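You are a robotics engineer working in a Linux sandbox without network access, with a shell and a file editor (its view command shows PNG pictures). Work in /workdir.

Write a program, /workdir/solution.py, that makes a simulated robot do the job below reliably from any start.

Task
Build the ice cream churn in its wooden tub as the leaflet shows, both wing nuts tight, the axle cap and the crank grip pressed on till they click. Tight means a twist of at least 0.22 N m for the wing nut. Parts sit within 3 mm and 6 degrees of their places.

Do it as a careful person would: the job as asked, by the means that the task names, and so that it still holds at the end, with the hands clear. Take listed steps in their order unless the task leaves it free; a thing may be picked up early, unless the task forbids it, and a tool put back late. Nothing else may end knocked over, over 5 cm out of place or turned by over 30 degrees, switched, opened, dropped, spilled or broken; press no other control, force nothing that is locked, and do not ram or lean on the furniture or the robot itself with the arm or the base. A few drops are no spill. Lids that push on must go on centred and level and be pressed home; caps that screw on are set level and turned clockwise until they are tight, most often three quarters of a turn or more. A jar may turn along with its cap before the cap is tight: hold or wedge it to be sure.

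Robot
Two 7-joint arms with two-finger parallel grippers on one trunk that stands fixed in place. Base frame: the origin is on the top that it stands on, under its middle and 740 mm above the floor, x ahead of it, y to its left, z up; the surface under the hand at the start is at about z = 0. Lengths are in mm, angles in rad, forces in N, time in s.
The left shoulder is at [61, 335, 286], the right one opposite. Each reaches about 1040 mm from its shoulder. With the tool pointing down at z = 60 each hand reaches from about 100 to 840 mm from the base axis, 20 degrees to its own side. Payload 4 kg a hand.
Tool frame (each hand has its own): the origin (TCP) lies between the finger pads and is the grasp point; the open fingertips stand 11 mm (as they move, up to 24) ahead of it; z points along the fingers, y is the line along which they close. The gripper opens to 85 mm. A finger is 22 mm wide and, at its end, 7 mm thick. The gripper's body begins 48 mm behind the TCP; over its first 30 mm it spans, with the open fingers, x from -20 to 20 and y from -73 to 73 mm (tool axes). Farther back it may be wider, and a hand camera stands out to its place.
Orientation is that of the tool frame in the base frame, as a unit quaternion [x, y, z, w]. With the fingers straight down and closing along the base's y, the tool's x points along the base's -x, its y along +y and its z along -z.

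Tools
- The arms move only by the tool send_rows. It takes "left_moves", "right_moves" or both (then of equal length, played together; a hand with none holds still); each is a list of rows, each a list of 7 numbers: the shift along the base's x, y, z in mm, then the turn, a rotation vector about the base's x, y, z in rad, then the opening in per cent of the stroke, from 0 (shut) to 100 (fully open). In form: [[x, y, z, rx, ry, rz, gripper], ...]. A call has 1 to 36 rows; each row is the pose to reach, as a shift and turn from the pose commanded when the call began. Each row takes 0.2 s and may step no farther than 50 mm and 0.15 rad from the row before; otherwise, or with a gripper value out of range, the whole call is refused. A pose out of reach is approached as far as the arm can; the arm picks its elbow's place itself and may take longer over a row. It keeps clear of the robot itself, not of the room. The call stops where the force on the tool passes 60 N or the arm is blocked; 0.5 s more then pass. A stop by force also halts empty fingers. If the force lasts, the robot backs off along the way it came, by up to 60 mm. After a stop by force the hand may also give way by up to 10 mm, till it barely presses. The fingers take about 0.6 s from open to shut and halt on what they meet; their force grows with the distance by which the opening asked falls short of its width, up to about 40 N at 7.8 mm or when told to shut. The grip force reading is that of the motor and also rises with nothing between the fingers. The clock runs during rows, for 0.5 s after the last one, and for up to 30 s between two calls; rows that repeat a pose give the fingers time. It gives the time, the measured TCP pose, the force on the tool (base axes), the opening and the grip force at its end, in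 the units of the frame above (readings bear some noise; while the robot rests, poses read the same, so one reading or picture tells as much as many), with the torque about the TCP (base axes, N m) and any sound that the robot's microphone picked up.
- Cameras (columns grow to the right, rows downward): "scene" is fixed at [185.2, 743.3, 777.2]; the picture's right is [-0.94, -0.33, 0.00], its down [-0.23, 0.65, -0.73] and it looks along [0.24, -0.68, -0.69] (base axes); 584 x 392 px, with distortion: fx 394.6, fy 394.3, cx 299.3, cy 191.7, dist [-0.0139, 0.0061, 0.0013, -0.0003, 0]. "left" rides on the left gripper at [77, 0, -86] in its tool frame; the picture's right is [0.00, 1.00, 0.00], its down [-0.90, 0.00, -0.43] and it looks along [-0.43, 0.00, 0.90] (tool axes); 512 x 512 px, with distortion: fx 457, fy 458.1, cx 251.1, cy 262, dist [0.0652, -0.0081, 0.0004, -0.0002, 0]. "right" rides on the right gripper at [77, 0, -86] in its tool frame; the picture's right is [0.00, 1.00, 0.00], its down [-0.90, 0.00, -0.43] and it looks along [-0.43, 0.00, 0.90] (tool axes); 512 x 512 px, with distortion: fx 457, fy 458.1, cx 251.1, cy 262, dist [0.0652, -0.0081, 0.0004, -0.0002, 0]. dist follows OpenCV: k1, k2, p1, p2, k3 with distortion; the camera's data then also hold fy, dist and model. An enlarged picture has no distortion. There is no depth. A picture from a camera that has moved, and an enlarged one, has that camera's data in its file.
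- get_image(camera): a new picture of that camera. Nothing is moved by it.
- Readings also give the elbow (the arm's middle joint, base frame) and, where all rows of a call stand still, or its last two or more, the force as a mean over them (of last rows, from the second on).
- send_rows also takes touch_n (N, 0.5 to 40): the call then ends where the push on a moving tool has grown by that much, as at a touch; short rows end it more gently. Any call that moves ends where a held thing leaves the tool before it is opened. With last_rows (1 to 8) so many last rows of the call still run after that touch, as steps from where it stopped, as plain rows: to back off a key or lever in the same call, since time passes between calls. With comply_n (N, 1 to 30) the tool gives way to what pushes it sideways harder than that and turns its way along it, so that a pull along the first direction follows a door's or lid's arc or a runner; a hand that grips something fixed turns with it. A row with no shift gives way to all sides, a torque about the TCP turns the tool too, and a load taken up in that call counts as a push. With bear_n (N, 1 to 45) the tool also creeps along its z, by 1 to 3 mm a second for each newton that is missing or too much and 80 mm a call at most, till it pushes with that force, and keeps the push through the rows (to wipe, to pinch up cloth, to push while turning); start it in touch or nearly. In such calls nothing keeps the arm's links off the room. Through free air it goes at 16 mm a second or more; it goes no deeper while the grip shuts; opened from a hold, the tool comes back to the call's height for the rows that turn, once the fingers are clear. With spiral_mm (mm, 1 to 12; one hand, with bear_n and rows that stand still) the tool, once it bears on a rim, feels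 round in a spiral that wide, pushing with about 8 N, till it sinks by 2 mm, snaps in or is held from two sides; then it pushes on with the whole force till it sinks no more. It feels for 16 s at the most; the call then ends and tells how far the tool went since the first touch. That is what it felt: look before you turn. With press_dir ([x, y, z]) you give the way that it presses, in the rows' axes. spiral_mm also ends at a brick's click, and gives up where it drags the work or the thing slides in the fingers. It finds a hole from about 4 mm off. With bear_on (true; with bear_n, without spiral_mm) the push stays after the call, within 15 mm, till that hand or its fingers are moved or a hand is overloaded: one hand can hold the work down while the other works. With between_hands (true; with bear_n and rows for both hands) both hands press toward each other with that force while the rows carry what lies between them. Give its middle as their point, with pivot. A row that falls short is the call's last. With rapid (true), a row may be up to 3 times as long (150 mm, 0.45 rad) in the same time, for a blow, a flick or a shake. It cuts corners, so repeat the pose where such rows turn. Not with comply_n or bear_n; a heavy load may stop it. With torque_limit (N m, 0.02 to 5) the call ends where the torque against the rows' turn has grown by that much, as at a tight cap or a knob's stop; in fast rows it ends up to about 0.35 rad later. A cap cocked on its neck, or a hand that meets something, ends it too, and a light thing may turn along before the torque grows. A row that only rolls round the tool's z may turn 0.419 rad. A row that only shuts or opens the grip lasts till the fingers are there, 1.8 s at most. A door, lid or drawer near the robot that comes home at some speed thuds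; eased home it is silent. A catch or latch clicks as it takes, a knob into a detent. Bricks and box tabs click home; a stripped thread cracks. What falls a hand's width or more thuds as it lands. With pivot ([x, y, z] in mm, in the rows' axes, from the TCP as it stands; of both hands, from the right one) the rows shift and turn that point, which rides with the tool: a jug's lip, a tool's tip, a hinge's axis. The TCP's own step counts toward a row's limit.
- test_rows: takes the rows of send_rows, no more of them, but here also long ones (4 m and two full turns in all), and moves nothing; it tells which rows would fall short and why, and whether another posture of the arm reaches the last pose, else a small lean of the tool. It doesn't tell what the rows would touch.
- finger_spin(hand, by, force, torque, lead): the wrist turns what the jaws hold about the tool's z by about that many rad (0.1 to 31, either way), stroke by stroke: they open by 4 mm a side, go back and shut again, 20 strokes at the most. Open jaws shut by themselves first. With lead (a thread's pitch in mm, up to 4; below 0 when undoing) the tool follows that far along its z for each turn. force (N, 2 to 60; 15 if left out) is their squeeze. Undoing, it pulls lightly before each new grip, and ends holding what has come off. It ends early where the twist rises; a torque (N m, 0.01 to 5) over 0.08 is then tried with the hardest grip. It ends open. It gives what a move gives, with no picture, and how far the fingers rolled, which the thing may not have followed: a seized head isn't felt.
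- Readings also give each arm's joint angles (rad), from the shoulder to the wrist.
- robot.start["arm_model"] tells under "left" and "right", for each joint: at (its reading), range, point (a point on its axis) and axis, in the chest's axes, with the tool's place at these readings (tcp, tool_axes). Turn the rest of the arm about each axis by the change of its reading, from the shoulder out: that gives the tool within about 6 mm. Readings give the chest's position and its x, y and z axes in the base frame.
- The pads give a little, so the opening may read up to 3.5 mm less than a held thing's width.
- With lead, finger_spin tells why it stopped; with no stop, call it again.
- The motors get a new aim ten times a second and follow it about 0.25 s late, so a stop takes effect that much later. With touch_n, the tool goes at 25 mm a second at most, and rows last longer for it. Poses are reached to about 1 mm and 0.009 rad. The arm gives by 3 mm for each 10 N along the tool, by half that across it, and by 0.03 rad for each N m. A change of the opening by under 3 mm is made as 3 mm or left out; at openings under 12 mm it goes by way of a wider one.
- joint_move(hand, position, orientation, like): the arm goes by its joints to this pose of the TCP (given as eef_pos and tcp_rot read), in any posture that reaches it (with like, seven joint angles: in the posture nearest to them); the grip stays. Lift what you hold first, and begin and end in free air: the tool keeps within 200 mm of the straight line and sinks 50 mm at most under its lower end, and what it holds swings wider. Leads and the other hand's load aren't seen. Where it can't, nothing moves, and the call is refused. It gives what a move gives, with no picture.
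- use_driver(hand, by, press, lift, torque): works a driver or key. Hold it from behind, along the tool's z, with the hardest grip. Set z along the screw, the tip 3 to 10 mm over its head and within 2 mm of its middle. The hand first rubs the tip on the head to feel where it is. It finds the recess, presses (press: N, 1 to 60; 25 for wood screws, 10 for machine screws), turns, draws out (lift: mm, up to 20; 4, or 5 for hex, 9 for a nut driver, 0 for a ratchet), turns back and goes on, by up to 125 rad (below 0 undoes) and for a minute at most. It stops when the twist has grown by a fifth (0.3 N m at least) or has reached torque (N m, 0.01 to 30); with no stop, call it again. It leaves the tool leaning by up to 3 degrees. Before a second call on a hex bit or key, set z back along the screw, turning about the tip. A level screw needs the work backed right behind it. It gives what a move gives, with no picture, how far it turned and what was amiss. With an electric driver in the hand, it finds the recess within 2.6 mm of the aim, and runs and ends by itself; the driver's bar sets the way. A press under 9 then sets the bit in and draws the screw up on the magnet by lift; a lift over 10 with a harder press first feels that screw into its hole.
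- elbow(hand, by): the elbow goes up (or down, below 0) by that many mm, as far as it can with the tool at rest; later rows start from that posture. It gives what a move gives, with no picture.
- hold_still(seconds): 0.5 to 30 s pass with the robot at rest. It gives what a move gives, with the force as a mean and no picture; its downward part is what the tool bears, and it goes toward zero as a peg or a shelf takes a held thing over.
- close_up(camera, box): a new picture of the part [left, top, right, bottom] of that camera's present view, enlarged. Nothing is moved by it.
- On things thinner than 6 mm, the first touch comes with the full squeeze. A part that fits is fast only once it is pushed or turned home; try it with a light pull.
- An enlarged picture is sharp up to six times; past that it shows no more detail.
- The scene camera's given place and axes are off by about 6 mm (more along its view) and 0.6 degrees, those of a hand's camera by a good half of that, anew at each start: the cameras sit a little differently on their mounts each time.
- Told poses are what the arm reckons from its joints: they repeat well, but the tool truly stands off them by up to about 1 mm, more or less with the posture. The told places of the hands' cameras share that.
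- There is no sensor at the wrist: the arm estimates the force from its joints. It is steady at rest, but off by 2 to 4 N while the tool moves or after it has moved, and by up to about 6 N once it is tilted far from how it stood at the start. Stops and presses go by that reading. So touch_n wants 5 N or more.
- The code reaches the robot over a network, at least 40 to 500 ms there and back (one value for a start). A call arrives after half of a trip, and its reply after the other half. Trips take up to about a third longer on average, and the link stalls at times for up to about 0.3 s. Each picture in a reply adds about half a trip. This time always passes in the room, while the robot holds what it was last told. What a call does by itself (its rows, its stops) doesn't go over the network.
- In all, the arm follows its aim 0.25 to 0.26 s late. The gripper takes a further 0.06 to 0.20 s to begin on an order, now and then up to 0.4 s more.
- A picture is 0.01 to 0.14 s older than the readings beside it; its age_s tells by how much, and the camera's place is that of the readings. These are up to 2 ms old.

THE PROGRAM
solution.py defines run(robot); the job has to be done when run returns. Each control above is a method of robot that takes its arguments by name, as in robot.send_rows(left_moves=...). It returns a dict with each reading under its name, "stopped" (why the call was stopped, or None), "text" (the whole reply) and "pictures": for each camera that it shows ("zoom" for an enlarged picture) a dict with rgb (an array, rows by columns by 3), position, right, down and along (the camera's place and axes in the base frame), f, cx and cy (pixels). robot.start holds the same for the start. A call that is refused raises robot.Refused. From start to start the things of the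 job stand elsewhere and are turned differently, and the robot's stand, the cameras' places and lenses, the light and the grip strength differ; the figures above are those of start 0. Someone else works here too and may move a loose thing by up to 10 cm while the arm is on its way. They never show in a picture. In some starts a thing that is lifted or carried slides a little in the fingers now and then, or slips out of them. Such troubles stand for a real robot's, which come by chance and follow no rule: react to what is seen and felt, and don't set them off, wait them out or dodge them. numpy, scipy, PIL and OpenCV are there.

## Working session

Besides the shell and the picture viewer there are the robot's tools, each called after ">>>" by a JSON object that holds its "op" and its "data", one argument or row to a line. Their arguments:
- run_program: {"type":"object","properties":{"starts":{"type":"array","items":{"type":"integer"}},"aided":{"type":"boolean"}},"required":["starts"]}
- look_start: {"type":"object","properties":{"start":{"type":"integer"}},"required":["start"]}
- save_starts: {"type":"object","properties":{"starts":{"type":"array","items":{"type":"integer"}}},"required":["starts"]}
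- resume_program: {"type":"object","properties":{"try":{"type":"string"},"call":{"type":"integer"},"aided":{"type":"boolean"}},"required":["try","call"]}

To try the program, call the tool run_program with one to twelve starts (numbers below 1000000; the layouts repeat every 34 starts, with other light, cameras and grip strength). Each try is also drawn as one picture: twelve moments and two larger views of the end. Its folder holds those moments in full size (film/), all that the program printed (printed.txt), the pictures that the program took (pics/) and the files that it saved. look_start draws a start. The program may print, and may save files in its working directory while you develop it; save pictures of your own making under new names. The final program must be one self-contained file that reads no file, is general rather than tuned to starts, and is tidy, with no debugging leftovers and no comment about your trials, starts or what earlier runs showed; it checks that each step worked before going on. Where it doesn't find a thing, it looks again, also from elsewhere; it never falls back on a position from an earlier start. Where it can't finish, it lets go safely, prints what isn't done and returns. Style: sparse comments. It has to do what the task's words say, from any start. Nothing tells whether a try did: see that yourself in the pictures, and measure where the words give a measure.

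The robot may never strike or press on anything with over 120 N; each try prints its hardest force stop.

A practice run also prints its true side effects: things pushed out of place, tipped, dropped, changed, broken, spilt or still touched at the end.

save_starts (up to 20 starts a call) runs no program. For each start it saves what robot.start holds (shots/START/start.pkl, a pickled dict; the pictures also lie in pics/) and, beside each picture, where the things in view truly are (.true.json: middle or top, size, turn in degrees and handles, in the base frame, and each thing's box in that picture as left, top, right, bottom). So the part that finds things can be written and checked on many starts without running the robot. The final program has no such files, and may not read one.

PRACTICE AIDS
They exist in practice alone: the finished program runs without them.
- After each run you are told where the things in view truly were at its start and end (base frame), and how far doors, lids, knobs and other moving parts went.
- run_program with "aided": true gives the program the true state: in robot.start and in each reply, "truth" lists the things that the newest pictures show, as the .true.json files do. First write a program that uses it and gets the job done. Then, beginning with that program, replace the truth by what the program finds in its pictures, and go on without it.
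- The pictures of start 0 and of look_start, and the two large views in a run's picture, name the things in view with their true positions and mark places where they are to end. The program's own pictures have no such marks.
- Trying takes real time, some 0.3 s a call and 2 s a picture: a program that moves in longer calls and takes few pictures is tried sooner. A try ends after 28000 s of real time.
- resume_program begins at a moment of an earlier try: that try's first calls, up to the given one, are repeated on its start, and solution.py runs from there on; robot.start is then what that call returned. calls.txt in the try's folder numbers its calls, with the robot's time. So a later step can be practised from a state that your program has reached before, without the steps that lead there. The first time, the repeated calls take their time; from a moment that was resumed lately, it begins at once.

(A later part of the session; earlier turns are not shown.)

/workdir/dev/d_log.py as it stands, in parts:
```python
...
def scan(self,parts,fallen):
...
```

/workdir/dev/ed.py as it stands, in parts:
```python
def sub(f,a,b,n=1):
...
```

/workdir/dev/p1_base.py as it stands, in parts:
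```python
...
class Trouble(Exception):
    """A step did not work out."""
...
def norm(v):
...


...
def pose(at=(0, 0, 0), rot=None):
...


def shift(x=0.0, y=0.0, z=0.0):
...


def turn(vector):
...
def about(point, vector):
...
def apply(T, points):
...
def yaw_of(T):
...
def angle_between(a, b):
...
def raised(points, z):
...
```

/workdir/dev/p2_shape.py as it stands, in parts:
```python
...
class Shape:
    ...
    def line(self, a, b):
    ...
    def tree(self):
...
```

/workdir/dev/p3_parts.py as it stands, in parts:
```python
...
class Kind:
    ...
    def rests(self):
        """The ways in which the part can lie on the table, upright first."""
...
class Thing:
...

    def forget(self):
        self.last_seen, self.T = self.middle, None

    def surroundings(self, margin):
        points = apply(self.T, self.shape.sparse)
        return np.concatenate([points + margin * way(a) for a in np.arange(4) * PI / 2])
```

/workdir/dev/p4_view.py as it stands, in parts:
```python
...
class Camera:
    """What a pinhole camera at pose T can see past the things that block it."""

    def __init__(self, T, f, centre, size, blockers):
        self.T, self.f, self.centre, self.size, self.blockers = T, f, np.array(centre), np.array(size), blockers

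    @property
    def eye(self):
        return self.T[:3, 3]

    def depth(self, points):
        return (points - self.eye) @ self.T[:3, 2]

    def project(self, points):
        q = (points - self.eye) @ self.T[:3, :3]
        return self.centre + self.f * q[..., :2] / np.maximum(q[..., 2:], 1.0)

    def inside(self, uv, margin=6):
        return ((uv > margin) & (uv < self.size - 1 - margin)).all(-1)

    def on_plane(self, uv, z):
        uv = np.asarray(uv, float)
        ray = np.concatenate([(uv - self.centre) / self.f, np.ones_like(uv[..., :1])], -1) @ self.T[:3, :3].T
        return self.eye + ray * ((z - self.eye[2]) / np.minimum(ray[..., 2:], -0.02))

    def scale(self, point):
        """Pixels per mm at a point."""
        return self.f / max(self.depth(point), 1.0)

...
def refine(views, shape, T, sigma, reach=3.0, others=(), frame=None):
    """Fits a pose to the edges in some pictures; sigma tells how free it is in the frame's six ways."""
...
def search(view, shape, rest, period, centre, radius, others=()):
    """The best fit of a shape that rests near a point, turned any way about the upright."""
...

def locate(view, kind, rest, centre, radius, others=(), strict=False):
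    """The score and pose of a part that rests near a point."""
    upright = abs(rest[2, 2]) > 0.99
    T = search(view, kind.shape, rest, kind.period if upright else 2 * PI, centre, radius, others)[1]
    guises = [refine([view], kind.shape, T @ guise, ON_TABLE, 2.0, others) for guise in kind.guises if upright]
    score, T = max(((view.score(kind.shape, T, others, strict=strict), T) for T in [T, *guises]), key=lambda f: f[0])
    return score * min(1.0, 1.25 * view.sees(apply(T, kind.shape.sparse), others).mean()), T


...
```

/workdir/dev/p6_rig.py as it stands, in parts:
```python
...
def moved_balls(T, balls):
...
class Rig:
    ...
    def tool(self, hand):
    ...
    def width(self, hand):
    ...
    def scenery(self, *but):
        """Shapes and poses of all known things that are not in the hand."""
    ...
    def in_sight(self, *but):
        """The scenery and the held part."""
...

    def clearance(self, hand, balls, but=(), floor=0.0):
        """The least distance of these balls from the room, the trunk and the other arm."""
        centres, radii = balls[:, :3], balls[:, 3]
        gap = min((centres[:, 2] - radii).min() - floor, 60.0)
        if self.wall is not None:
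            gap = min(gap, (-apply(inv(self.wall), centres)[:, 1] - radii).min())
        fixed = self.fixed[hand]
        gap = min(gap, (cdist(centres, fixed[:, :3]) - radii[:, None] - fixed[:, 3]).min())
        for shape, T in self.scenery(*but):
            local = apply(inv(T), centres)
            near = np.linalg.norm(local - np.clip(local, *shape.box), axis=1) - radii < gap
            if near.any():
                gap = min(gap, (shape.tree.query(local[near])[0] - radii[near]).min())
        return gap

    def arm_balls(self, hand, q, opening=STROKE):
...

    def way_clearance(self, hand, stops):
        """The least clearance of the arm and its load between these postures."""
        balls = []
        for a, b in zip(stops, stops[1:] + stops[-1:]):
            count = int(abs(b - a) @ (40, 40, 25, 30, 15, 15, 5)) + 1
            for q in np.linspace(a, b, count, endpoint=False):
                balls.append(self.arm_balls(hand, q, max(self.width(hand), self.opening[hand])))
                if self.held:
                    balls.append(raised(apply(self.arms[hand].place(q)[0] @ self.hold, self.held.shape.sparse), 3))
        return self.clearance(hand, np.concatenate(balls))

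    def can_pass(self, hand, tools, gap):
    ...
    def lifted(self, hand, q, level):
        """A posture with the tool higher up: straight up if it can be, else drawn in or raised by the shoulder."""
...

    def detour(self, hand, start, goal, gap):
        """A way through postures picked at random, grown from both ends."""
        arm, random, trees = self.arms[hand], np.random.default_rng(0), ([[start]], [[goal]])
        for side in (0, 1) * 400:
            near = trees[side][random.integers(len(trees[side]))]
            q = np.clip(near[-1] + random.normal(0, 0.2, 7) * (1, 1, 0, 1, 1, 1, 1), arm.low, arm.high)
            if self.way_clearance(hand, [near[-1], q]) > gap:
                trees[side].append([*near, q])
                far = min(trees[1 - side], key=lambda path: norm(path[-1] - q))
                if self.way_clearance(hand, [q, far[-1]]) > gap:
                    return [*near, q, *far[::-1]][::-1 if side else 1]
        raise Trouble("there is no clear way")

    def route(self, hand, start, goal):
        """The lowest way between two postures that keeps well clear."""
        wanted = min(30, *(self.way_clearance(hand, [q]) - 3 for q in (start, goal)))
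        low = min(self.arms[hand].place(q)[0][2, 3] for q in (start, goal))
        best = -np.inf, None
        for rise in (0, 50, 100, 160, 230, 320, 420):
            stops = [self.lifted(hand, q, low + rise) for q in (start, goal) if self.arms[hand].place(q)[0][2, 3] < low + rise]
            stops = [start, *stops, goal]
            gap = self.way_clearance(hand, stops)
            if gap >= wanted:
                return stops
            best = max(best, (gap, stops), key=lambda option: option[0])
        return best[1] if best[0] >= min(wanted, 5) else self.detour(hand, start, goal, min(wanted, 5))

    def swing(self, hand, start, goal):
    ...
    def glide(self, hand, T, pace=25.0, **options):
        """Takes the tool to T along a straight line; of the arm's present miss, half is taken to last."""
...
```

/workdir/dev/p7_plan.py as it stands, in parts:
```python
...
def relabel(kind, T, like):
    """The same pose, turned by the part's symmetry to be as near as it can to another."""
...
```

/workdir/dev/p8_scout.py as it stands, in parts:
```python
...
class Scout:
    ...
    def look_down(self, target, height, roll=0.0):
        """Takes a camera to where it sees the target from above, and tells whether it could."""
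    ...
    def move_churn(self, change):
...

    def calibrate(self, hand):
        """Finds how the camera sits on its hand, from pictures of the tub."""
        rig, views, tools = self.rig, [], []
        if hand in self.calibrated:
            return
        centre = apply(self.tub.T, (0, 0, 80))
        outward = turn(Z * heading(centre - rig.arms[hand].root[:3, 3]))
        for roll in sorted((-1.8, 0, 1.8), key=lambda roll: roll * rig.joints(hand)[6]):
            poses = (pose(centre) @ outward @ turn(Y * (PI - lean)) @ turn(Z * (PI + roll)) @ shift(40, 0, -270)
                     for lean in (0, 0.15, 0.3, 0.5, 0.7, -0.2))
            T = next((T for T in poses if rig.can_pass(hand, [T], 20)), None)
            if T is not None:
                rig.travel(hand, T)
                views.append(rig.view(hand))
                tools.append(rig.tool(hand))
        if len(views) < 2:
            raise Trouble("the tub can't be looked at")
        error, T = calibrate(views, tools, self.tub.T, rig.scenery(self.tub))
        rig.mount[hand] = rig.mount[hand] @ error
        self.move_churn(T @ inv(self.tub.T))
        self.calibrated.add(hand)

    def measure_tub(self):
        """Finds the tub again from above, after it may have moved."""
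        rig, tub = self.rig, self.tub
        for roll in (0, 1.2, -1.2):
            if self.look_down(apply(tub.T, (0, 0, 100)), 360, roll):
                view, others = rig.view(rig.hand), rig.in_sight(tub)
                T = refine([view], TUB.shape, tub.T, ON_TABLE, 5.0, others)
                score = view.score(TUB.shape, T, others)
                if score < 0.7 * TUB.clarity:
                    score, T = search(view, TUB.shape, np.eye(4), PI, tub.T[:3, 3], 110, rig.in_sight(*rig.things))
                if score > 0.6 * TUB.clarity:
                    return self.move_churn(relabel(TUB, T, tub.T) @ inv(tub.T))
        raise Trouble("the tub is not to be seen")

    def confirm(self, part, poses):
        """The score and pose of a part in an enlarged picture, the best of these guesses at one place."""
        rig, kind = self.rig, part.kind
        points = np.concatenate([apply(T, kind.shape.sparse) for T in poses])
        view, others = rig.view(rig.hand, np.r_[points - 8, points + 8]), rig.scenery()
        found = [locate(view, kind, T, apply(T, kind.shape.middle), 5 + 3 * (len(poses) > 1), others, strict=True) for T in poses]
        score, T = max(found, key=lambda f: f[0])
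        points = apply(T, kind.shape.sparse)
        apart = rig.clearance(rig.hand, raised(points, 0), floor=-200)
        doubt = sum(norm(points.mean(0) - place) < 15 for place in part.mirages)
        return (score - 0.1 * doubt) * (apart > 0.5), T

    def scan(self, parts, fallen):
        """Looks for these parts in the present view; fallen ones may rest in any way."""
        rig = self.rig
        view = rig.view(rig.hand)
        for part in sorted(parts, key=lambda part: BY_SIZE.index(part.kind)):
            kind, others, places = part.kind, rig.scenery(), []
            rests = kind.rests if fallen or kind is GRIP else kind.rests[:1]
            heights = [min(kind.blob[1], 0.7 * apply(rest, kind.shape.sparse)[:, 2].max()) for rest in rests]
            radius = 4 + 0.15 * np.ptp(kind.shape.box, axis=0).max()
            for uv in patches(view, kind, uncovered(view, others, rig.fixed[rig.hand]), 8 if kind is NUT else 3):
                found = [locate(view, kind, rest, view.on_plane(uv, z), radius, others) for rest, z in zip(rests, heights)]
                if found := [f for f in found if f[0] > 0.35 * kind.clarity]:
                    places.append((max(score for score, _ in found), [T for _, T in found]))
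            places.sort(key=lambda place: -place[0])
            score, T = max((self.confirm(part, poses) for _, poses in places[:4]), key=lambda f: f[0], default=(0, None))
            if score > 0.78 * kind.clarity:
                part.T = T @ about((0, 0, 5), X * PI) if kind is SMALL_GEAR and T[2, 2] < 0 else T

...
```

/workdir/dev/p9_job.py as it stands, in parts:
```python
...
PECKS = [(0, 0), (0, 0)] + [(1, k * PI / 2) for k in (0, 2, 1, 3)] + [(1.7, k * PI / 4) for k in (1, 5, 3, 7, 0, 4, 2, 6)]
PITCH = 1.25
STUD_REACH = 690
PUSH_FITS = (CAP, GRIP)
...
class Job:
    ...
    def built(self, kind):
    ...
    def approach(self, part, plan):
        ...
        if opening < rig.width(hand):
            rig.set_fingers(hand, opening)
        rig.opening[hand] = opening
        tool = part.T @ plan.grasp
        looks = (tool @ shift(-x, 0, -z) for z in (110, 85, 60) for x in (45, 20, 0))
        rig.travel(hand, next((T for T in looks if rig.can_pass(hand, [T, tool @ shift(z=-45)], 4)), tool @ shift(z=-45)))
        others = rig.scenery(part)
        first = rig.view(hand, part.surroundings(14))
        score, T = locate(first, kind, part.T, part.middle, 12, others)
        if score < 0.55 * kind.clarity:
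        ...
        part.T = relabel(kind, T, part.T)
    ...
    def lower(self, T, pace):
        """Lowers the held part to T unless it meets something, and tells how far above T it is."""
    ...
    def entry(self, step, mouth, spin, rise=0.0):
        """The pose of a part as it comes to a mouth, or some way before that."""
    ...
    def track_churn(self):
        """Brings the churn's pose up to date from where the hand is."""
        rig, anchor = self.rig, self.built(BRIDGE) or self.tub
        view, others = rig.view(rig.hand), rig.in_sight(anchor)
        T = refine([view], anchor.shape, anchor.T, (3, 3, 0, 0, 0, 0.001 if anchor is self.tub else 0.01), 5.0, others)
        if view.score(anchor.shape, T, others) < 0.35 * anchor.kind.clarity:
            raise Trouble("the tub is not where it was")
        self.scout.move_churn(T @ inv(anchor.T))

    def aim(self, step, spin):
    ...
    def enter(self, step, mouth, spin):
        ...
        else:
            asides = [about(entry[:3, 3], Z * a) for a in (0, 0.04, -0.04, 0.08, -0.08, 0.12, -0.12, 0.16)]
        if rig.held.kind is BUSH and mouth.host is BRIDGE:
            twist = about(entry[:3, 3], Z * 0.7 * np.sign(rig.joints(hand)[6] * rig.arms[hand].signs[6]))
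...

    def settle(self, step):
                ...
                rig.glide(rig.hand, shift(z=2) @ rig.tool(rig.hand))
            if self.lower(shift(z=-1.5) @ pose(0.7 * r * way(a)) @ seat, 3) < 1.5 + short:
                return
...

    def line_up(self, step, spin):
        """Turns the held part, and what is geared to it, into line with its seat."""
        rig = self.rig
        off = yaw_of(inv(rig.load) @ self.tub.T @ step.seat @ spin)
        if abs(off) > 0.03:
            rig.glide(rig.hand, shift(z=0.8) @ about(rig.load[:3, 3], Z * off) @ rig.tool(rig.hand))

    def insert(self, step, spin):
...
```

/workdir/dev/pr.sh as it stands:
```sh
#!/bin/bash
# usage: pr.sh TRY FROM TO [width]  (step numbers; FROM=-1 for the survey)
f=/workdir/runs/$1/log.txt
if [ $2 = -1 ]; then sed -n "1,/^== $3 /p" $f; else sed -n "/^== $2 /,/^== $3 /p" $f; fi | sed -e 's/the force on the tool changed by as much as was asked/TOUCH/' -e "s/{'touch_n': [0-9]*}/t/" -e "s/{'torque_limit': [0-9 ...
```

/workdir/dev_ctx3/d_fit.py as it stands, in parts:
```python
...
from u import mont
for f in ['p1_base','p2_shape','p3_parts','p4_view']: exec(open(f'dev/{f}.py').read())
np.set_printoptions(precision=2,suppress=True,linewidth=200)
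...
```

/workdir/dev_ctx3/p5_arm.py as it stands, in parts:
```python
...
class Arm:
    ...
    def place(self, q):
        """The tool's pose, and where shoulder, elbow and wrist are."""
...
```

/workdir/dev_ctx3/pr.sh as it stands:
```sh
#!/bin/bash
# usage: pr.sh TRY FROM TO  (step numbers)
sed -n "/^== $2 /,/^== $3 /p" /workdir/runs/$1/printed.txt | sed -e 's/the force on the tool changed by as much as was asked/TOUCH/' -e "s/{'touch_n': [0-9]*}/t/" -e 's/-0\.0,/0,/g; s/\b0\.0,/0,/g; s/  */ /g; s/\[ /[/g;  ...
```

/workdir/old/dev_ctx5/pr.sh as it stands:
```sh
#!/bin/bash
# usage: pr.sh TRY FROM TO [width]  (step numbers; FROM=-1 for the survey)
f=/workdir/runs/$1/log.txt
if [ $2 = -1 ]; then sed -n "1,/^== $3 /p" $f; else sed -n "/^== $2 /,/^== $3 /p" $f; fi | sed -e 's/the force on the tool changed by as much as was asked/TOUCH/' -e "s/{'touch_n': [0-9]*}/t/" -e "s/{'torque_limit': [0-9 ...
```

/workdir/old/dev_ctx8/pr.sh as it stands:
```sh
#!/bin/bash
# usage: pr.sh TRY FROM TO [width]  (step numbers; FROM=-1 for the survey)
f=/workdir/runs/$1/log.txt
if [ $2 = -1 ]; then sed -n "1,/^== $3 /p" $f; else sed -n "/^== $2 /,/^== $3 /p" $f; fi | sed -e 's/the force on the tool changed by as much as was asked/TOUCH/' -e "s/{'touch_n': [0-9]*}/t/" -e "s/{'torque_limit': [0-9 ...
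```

```bash
cd /workdir; bash dev/pr.sh 032_start21 9 11 170 | grep -E "measure smallgear|pinpoint|TROUBLE|enter.*TOUCH|settle|plan|measure large" | awk '!/enter/ || c++%4==0' | cut -c1-150 | head -70; echo; bash dev/pr.sh 032_start18 8 9 170 | grep -E "measure bush|settle|TROUBLE|plan"
```

```text
 plan small gear left cost=0.6 w=40 tilt=0/0 from [491 337 0 0 0 56.] to [245 -101 178 0 0 -30.] cpu=88
 [145] pinpoint paddle d=[0.5 0.8 0 0 0 -0.4] sc=0.38>0.85/28 at [244.7 -100.3 16.5 0 0 -30.7] true-est=[0.3 0.3 0] yaw=-30.0 tilt=0
878 #504 settle l [0,0.1,-7.2,-0.0] t part=[245.1 -100.4 178.1] F=[-1.2,1.0,4.9] w=40.0 
 [147] measure smallgear d=[0 -0.1 -0.1 0.2 0 0.1] sc=0.60>0.66/265 at [245.1 -100.5 178 0.3 0.1 -30.6] true-est=[-0.1 0.6 0] yaw=-31.0 tilt=0
 plan large gear right cost=6.0 w=18 tilt=34/34 from [62 -458 0 0 0 -150.] to [363 82 0 0 0 -150.] cpu=90
 plan large gear right cost=2.6 w=18 tilt=0/0 from [363 82 0 0 0 120.] to [245 -147 178 0 0 90.] cpu=93
 [157] pinpoint bridge d=[-0.1 -0.2 0 0 0 0] sc=0.63>0.83/32 at [246.1 -99 160 0 0 -90.2] true-est=[-1.1 0 -0.5] yaw=-90.0 tilt=0
947 #549 enter r [-0.2,-0.1,-8.6,0.0] t part=[246.6 -147.1 188.2] F=[-0.2,-2.4,3.2] w=17.9 TOUCH 
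957 #557 enter r [0,0.2,-7.4,0.0] t part=[245.8 -146.7 188.3] F=[-1.4,-1.2,2.2] w=17.9 TOUCH 
!! TROUBLE Trouble the large gear does not go in ['insert','enter']
 [162] pinpoint bridge d=[-0.1 -0.2 0 0 0 0] sc=0.65>0.83/32 at [246.3 -98.9 160 0 0 -90.3] true-est=[-1.3 -0.1 -0.5] yaw=-90.0 tilt=0
990 #582 enter r [-0.1,0.1,-7.6,0.0] t part=[246.8 -147.1 187.6] F=[-0.4,-2.1,1.6] w=17.9 TOUCH 
1002 #590 enter r [-0.2,-0.2,-7.2,0.0] t part=[246.8 -147 187.4] F=[1.7,-0.1,2.2] w=17.9 TOUCH 
 [167] pinpoint bridge d=[-0.1 -0.2 0 0 0 0] sc=0.67>0.84/32 at [246.3 -98.6 160 0 0 -90.2] true-est=[-1.3 -0.4 -0.5] yaw=-90.0 tilt=0
1025 #607 enter r [-0.2,-0.1,-7.3,-0.0] t part=[246.5 -146.5 187.8] F=[-0.3,-2.1,2.8] w=17.9 TOUCH 
1035 #615 enter r [0,-0.1,-7.4,-0.0] t part=[246 -146.3 187.6] F=[2.0,-2.2,1.9] w=17.9 TOUCH 
 plan large gear right cost=2.6 w=18 tilt=0/0 from [363 82 0 0 0 -90.] to [246 -147 178 0 0 -90.] cpu=101
 [175] pinpoint bridge d=[-0.2 -0.2 0 0 0 0] sc=0.57>0.83/32 at [246.4 -98.5 160 0 0 -90.2] true-est=[-1.4 -0.5 -0.5] yaw=-90.0 tilt=0
1088 #648 enter r [0,0.1,-7.3,0.0] t part=[246.3 -146.5 188.3] F=[0,1.5,2.8] w=17.9 TOUCH 
1098 #656 enter r [-0.1,-0.1,-7.3,0.0] t part=[246.7 -146.3 188.3] F=[1.4,0.4,1.8] w=17.9 TOUCH 
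 [180] pinpoint bridge d=[-0.1 -0.2 0 0 0 0] sc=0.59>0.84/32 at [246.2 -98.6 160 0 0 -90.3] true-est=[-1.2 -0.4 -0.5] yaw=-90.0 tilt=0
1121 #673 enter r [-0.1,-0.1,-8.6,0.0] t part=[246 -146.2 188.4] F=[-1.5,-0.4,1.6] w=17.9 TOUCH 
1131 #681 enter r [0,0.1,-7.4,-0.0] t part=[245.9 -146.6 188.3] F=[0.5,-1.4,2.0] w=17.9 TOUCH 
!! TROUBLE Trouble the large gear does not go in ['insert','enter']
 [185] pinpoint bridge d=[-0.1 -0.2 0 0 0 0] sc=0.63>0.84/32 at [246.2 -98.5 160 0 0 -90.3] true-est=[-1.2 -0.5 -0.5] yaw=-90.0 tilt=0
1164 #706 enter r [0.1,-0.1,-7.4,-0.0] t part=[246 -146.2 188] F=[0.6,-1.6,0.6] w=17.9 TOUCH 
1174 #714 enter r [0.2,0.3,-7.5,0.0] t part=[246.1 -146.4 188.3] F=[-0.3,-2.8,1.5] w=17.9 TOUCH 
 plan large gear right cost=2.6 w=18 tilt=0/0 from [363 82 0 0 0 -90.] to [246 -146 178 0 0 -90.] cpu=109
 [193] pinpoint bridge d=[-0.1 -0.2 0 0 0 0] sc=0.60>0.84/32 at [246.3 -98.6 160 0 0 -90.2] true-est=[-1.3 -0.4 -0.5] yaw=-90.0 tilt=0
1226 #747 enter r [-0.1,-0.1,-7.5,-0.0] t part=[246.1 -146.3 188.2] F=[0.4,-1.0,1.9] w=17.9 TOUCH 
1236 #755 enter r [0,0,-7.8,-0.0] t part=[246.6 -146.8 188.2] F=[-0.4,-1.4,3.2] w=17.9 TOUCH 
 [198] pinpoint bridge d=[-0.1 -0.2 0 0 0 0] sc=0.66>0.84/32 at [246.2 -98.8 160 0 0 -90.3] true-est=[-1.2 0.8 -0.5] yaw=-90.0 tilt=0
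1260 #773 settle r [-0.2,0.2,-7.0,-0.0] t part=[246 -146.1 178.7] F=[-1.6,-2.3,7.3] w=17.9 
 [200] measure largegear d=[0.1 -0.2 0.1 0.1 0 -0.3] sc=0.54>0.60/394 at [246.4 -146.5 178.8 0 -0.2 -90.2] true-est=[-1.4 -0.5 -0.8] yaw=90.0 tilt=0

 plan bush left cost=4.6 w=25 tilt=0/0 from [279 -150 0 0 0 -165.] to [553 -6 160 0 0 -105.] cpu=94
996 #523 settle l [0.1,-0.3,-8.3,0.0] t part=[552.1 -5.4 165.4] F=[0.7,-2.2,3.7] w=24.9 TOUCH 
997 #524 settle l [0.3,-0.5,2.0,0.0] part=[552.1 -5.3 165.4] F=[3.0,-3.1,0.2] w=24.9 
999 #525 settle l [-0.2,0.2,-7.9,0.0] t part=[552.1 -5.4 165.4] F=[0.5,-1.6,3.8] w=24.9 TOUCH 
1000 #526 settle l [0.1,-0.2,2.0,-0.0] part=[552.1 -5.4 165.4] F=[1.0,-2.2,-0.5] w=24.9 
1001 #527 settle l [0.5,0.3,-7.9,0.0] t part=[552.1 -5.4 165.4] F=[-0.2,-1.4,3.1] w=24.9 TOUCH 
1002 #528 settle l [0,-0.1,2.0,-0.0] part=[552.1 -5.4 165.4] F=[0.8,-2.0,-0.6] w=24.9 
1004 #529 settle l [-1.0,0.3,-7.9,0.0] t part=[552.1 -5.3 165.4] F=[-0.8,-2.5,2.5] w=24.9 TOUCH 
1005 #530 settle l [0.1,-0.1,2.0,-0.0] part=[552 -5.3 165.4] F=[1.6,-3.9,-0.8] w=24.9 
1006 #531 settle l [-0.2,1.0,-7.9,0.0] t part=[552.1 -5.3 165.4] F=[-0.8,-2.9,3.2] w=24.9 TOUCH 
1007 #532 settle l [0.1,-0.1,2.0,0.0] part=[552.1 -5.3 165.4] F=[-0.2,-3.2,-0.9] w=24.9 
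1009 #533 settle l [-0.3,-0.5,-7.9,0.0] t part=[552 -5.4 165.3] F=[-0.8,-2.4,2.1] w=24.9 TOUCH 
 [158] measure bush d=[0.5 -0.1 0.3 0 -0.3 0] sc=0.66>0.82/155 at [552.5 -5.5 165.6 0.5 -0.1 -105.2] true-est=[-1.4 -0.5 -0.6] yaw=-102.0 tilt=1
!! TROUBLE Trouble the bush does not sit right ['build','advance','inspect']
 plan bush left cost=3.8 w=25 tilt=0/0 from [553 -5 166 0 0 -75.] to [553 -5 160 0 0 -75.] cpu=97
1050 #563 settle l [0.1,-0.1,-6.5,-0.0] t part=[551.6 -5.3 160.9] F=[0.4,-0.2,5.6] w=23.1 
 [167] measure bush d=[0.3 -0.3 0.4 0 0.1 0] sc=0.72>0.85/154 at [551.9 -5.6 161.3 -0.2 0.3 -114.8] true-est=[-0.9 -0.4 -1.3] yaw=-139.0 tilt=0
```

```bash
cd /workdir; cp -r dev old/dev_ctx9a; cat dev/ed.py; cat > /tmp/e.py <<'EOF'
from ed import sub
# --- clearance per ball, and routes with a funnel
sub('p6_rig','''    def clearance(self, hand, balls, but=(), floor=0.0):
        """The least distance of these balls from the room, the trunk and the other arm."""
        centres, radii = balls[:, :3], balls[:, 3]
        gap = min((centres[:, 2] - radii).min() - floor, 60.0)
        if self.wall is not None:
            gap = min(gap, (-apply(inv(self.wall), centres)[:, 1] - radii).min())
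        fixed = self.fixed[hand]
        gap = min(gap, (cdist(centres, fixed[:, :3]) - radii[:, None] - fixed[:, 3]).min())
        for shape, T in self.scenery(*but):
            local = apply(inv(T), centres)
            near = np.linalg.norm(local - np.clip(local, *shape.box), axis=1) - radii < gap
            if near.any():
                gap = min(gap, (shape.tree.query(local[near])[0] - radii[near]).min())
        return gap
''','''    def clearance(self, hand, balls, but=(), floor=0.0):
        """The least distance of these balls from the room, the trunk and the other arm, up to 60."""
        centres, radii = balls[:, :3], balls[:, 3]
        gap = min((centres[:, 2] - radii).min() - floor, 60.0)
        if self.wall is not None:
            gap = min(gap, (-apply(inv(self.wall), centres)[:, 1] - radii).min())
        fixed = self.fixed[hand]
        gap = min(gap, (cdist(centres, fixed[:, :3]) - radii[:, None] - fixed[:, 3]).min())
        for shape, T in self.scenery(*but):
            local = apply(inv(T), centres)
            near = np.linalg.norm(local - np.clip(local, *shape.box), axis=1) - radii < gap
            if near.any():
                gap = min(gap, (shape.tree.query(local[near])[0] - radii[near]).min())
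        return gap
''')
sub('p6_rig','''    def way_clearance(self, hand, stops):
        """The least clearance of the arm and its load between these postures."""
        balls = []
        for a, b in zip(stops, stops[1:] + stops[-1:]):
            count = int(abs(b - a) @ (40, 40, 25, 30, 15, 15, 5)) + 1
            for q in np.linspace(a, b, count, endpoint=False):
                balls.append(self.arm_balls(hand, q, max(self.width(hand), self.opening[hand])))
                if self.held:
                    balls.append(raised(apply(self.arms[hand].place(q)[0] @ self.hold, self.held.shape.sparse), 3))
        return self.clearance(hand, np.concatenate(balls))
''','''    def sweep(self, hand, stops):
        """The balls that fill the arm and its load, at each of many postures between these."""
        postures = [q for a, b in zip(stops, stops[1:] + stops[-1:])
                    for q in np.linspace(a, b, int(abs(b - a) @ (40, 40, 25, 30, 15, 15, 5)) + 1, endpoint=False)]
        balls = np.array([self.arm_balls(hand, q, max(self.width(hand), self.opening[hand])) for q in postures])
        if not self.held:
            return balls
        load = raised(apply(self.hold, self.held.shape.sparse), 3)
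        return np.concatenate([balls, [moved_balls(self.arms[hand].place(q)[0], load) for q in postures]], 1)

    def way_clearance(self, hand, stops):
        return self.clearance(hand, np.concatenate(self.sweep(hand, stops)))
''')
sub('p6_rig','''    def detour(self, hand, start, goal, gap):
        """A way through postures picked at random, grown from both ends."""''','''    def detour(self, hand, start, goal, is_clear):
        """A way through postures picked at random, grown from both ends."""''')
sub('p6_rig','if self.way_clearance(hand, [near[-1], q]) > gap:','if is_clear([near[-1], q]):')
sub('p6_rig','if self.way_clearance(hand, [q, far[-1]]) > gap:','if is_clear([q, far[-1]]):')
sub('p6_rig','''        """The lowest way between two postures that keeps well clear."""
        wanted = min(30, *(self.way_clearance(hand, [q]) - 3 for q in (start, goal)))
        low = min(self.arms[hand].place(q)[0][2, 3] for q in (start, goal))
        best = -np.inf, None
        for rise in (0, 50, 100, 160, 230, 320, 420):
            stops = [self.lifted(hand, q, low + rise) for q in (start, goal) if self.arms[hand].place(q)[0][2, 3] < low + rise]
            stops = [start, *stops, goal]
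            gap = self.way_clearance(hand, stops)
            if gap >= wanted:
                return stops
            best = max(best, (gap, stops), key=lambda option: option[0])
        return best[1] if best[0] >= min(wanted, 5) else self.detour(hand, start, goal, min(wanted, 5))
''','''        """The lowest way between two postures that keeps well clear, but for what is close to something at its ends."""
        ends = [self.sweep(hand, [q])[0] for q in (start, goal)]
        rooms = [np.array([self.clearance(hand, ball[None]) - 3 for ball in end]) for end in ends]

        def is_clear(stops, margin=5):
            balls = self.sweep(hand, stops)
            needs = [room + 0.06 * np.linalg.norm(balls - end, axis=2) for end, room in zip(ends, rooms)]
            balls[..., 3] += np.minimum(np.minimum(*needs), margin)
            return self.clearance(hand, np.concatenate(balls)) >= 0

        heights = [self.arms[hand].place(q)[0][2, 3] for q in (start, goal)]
        for margin, rise in itertools.product((20, 12, 5), (0, 50, 100, 160, 230, 320, 420)):
            level = min(heights) + rise
            stops = [start, *(self.lifted(hand, q, level) for q, z in zip((start, goal), heights) if z < level), goal]
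            if is_clear(stops, margin):
                return stops
        return self.detour(hand, start, goal, is_clear)
''')
# --- things remember poses
sub('p3_parts','''    def forget(self):
        self.last_seen, self.T = self.middle, None
''','''    def forget(self):
        self.last_seen, self.T = self.T, None

    def credit(self, T):
        """A little for a pose that rests as the part last did, and a debit where it was seen so in error."""
        def rests_like(known):
            return known is not None and any(angle_between(T[2, :3], (known @ S)[2, :3]) < 0.3 for S in self.kind.turns)

        errors = sum(rests_like(M) and norm(apply(T - M, self.shape.middle)) < 15 for M in self.mirages)
        return 0.04 * rests_like(self.last_seen) - 0.1 * errors
''')
sub('p4_view','''def locate(view, kind, rest, centre, radius, others=(), strict=False):
    """The score and pose of a part that rests near a point."""
    upright = abs(rest[2, 2]) > 0.99
    T = search(view, kind.shape, rest, kind.period if upright else 2 * PI, centre, radius, others)[1]
''','''def locate(view, kind, rest, centre, radius, others=(), strict=False, sweep=2 * PI):
    """The score and pose of a part that rests near a point; a fallen one may be turned within the sweep."""
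    upright = abs(rest[2, 2]) > 0.99
    rest = rest if upright else turn(-Z * sweep / 2) @ rest
    T = search(view, kind.shape, rest, kind.period if upright else sweep, centre, radius, others)[1]
''')
sub('p9_job','locate(first, kind, part.T, part.middle, 12, others)','locate(first, kind, part.T, part.middle, 12, others, sweep=0.8)')
sub('p8_scout','''        score, T = max(found, key=lambda f: f[0])
        points = apply(T, kind.shape.sparse)
        apart = rig.clearance(rig.hand, raised(points, 0), floor=-200)
        doubt = sum(norm(points.mean(0) - place) < 15 for place in part.mirages)
        return (score - 0.1 * doubt) * (apart > 0.5), T
''','''        score, T = max(((score + part.credit(T), T) for score, T in found), key=lambda f: f[0])
        return score * (rig.clearance(rig.hand, raised(apply(T, kind.shape.sparse), 0), floor=-200) > 0.5), T
''')
sub('p8_scout','''    def scan(self, parts, fallen):
        """Looks for these parts in the present view; fallen ones may rest in any way."""''','''    def scan(self, parts):
        """Looks for these parts in the present view; one that was lost may rest in any way."""''')
sub('p8_scout','kind.rests if fallen or kind is GRIP else kind.rests[:1]','kind.rests if part.last_seen is not None or kind is GRIP else kind.rests[:1]')
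sub('p8_scout','''        """Finds the tub again from above, after it may have moved."""
        rig, tub = self.rig, self.tub
        for roll in (0, 1.2, -1.2):
            if self.look_down(apply(tub.T, (0, 0, 100)), 360, roll):
                view, others = rig.view(rig.hand), rig.in_sight(tub)
                T = refine([view], TUB.shape, tub.T, ON_TABLE, 5.0, others)
                score = view.score(TUB.shape, T, others)
                if score < 0.7 * TUB.clarity:
                    score, T = search(view, TUB.shape, np.eye(4), PI, tub.T[:3, 3], 110, rig.in_sight(*rig.things))
                if score > 0.6 * TUB.clarity:
                    return self.move_churn(relabel(TUB, T, tub.T) @ inv(tub.T))
        raise Trouble("the tub is not to be seen")
''','''        """Finds the churn again from above, after it may have moved."""
        rig, anchor = self.rig, self.anchor
        for roll in (0, 1.2, -1.2):
            if self.look_down(apply(self.tub.T, (0, 0, 100)), 360, roll):
                view, before = rig.view(rig.hand), anchor.T
                found = search(view, anchor.shape, turn(-Z) @ before, 2, anchor.middle, 110, rig.in_sight(*rig.things))[1]
                for guess in (before, found):
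                    self.move_churn(guess @ inv(anchor.T))
                    if self.track(view, 0.7 - 0.15 * (guess is found)):
                        return
                self.move_churn(before @ inv(anchor.T))
        raise Trouble("the tub is not to be seen")
''')
sub('p8_scout','''    def calibrate(self, hand):''','''    @property
    def anchor(self):
        """What shows best where the churn is."""
        return next((part for part in self.parts if part.kind is BRIDGE and part.seat is not None), self.tub)

    def track(self, view, least, turning=0.05):
        """Brings the churn's pose up to date if it shows clearly enough near where it was."""
        anchor = self.anchor
        others = self.rig.in_sight(anchor)
        T = refine([view], anchor.shape, anchor.T, (3, 3, 0, 0, 0, turning), 5.0, others)
        if seen := view.score(anchor.shape, T, others) > least * anchor.kind.clarity:
            self.move_churn(T @ inv(anchor.T))
        return seen

    def calibrate(self, hand):''')
sub('p9_job','''        rig, anchor = self.rig, self.built(BRIDGE) or self.tub
        view, others = rig.view(rig.hand), rig.in_sight(anchor)
        T = refine([view], anchor.shape, anchor.T, (3, 3, 0, 0, 0, 0.001 if anchor is self.tub else 0.01), 5.0, others)
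        if view.score(anchor.shape, T, others) < 0.35 * anchor.kind.clarity:
            raise Trouble("the tub is not where it was")
        self.scout.move_churn(T @ inv(anchor.T))
''','''        if not self.scout.track(self.rig.view(self.rig.hand), 0.35, 0.01 if self.built(BRIDGE) else 0.001):
            raise Trouble("the tub is not where it was")
''')
# --- gears
sub('p9_job','''            asides = [about(entry[:3, 3], Z * a) for a in (0, 0.04, -0.04, 0.08, -0.08, 0.12, -0.12, 0.16)]
''','''            outward = self.built(BRIDGE).T[:3, 0]
            asides = [pose(out * outward) @ about(entry[:3, 3], Z * a) for out, a in MESHING]
''')
sub('p9_job','''PITCH = 1.25
''','''MESHING = [(0.6, 0), (1.4, 0)] + [(1.4, side * a) for a in (0.04, 0.08, 0.12, 0.16) for side in (1, -1)]
PITCH = 1.25
''')
sub('p9_job','''        """Turns the held part, and what is geared to it, into line with its seat."""
        rig = self.rig
        off = yaw_of(inv(rig.load) @ self.tub.T @ step.seat @ spin)
        if abs(off) > 0.03:
            rig.glide(rig.hand, shift(z=0.8) @ about(rig.load[:3, 3], Z * off) @ rig.tool(rig.hand))
''','''        """Centres the held part on the bridge and turns it, with what is geared to it, into line."""
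        rig, bridge = self.rig, self.built(BRIDGE)
        seat = bridge.T @ inv(bridge.seat) @ step.seat @ spin
        aside = np.clip((seat - rig.load)[:2, 3], -1.5, 1.5)
        turned = about(rig.load[:3, 3], Z * yaw_of(inv(rig.load) @ seat))
        rig.glide(rig.hand, shift(*aside, 0.8) @ turned @ rig.tool(rig.hand))
''')
sub('p9_job','''            if self.lower(shift(z=-1.5) @ pose(0.7 * r * way(a)) @ seat, 3) < 1.5 + short:''','''            twist = turn(Z * 0.15 * (k % 2) * (step.kind.period == 0))
            if self.lower(shift(z=-1.5) @ pose(0.7 * r * way(a)) @ seat @ twist, 3) < 1.5 + short:''')
EOF
cd dev; PYTHONPATH=. python3 /tmp/e.py; cat resume.py d_state.py pr.sh | head -70
```

```text
def sub(f,a,b,n=1):
    f='/workdir/dev/'+f+'.py'; s=open(f).read(); assert s.count(a)>=1,(f,a); open(f,'w').write(s.replace(a,b) if n==0 else s.replace(a,b,n))
import sys,pickle,base64,subprocess
t,tag=sys.argv[1:3]; raw=open(f'runs/{t}/state_{tag}.pkl','rb').read()
open('/tmp/state.py','w').write(f'\nSTATE={base64.b64encode(raw)!r}\nFIRST={int(tag)}\n')
subprocess.run(['dev/build.sh','dev/d_aid.py','dev/d_log.py','/tmp/state.py',*sys.argv[3:]]); print('resume',t,'call',pickle.loads(raw)['n'])
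import os,types; os.chdir('/workdir'); exec(open('dev/d_data.py').read())
from fake import Fake
def load_state(t,tag):
    S=pickle.load(open(f'runs/{t}/state_{tag}.pkl','rb')); n=int(t.split('start')[1])%34
    robot=Fake(n,types.SimpleNamespace(**globals())); robot.start=S['start']; robot.now=dict(S['start']); robot.arms={h:Arm(h,S['start']) for h in HANDS}
    job=Job(robot); vars(job.rig).update(S['rig']); job.planner.ground=Delaunay(S['ground'])
    ds=S['things'] if 'kinds' in S else S['things'][:-2]+S['things'][:-3:-1]
    for th,d in zip(job.rig.things,ds): vars(th).update(d)
    return job
#!/bin/bash
# usage: pr.sh TRY FROM TO [width]  (step numbers; FROM=-1 for the survey)
f=/workdir/runs/$1/log.txt
if [ $2 = -1 ]; then sed -n "1,/^== $3 /p" $f; else sed -n "/^== $2 /,/^== $3 /p" $f; fi | sed -e 's/the force on the tool changed by as much as was asked/TOUCH/' -e "s/{'touch_n': [0-9]*}/t/" -e "s/{'torque_limit': [0-9.]*}/tq/" -e 's/-0\.0,/0,/g; s/\b0\.0,/0,/g; s/-0\. /0 /g; s/\. / /g; s/  */ /g; s/\[ /[/g; s/, /,/g; s/ \]/]/g' | cut -c1-${4:-200}
```

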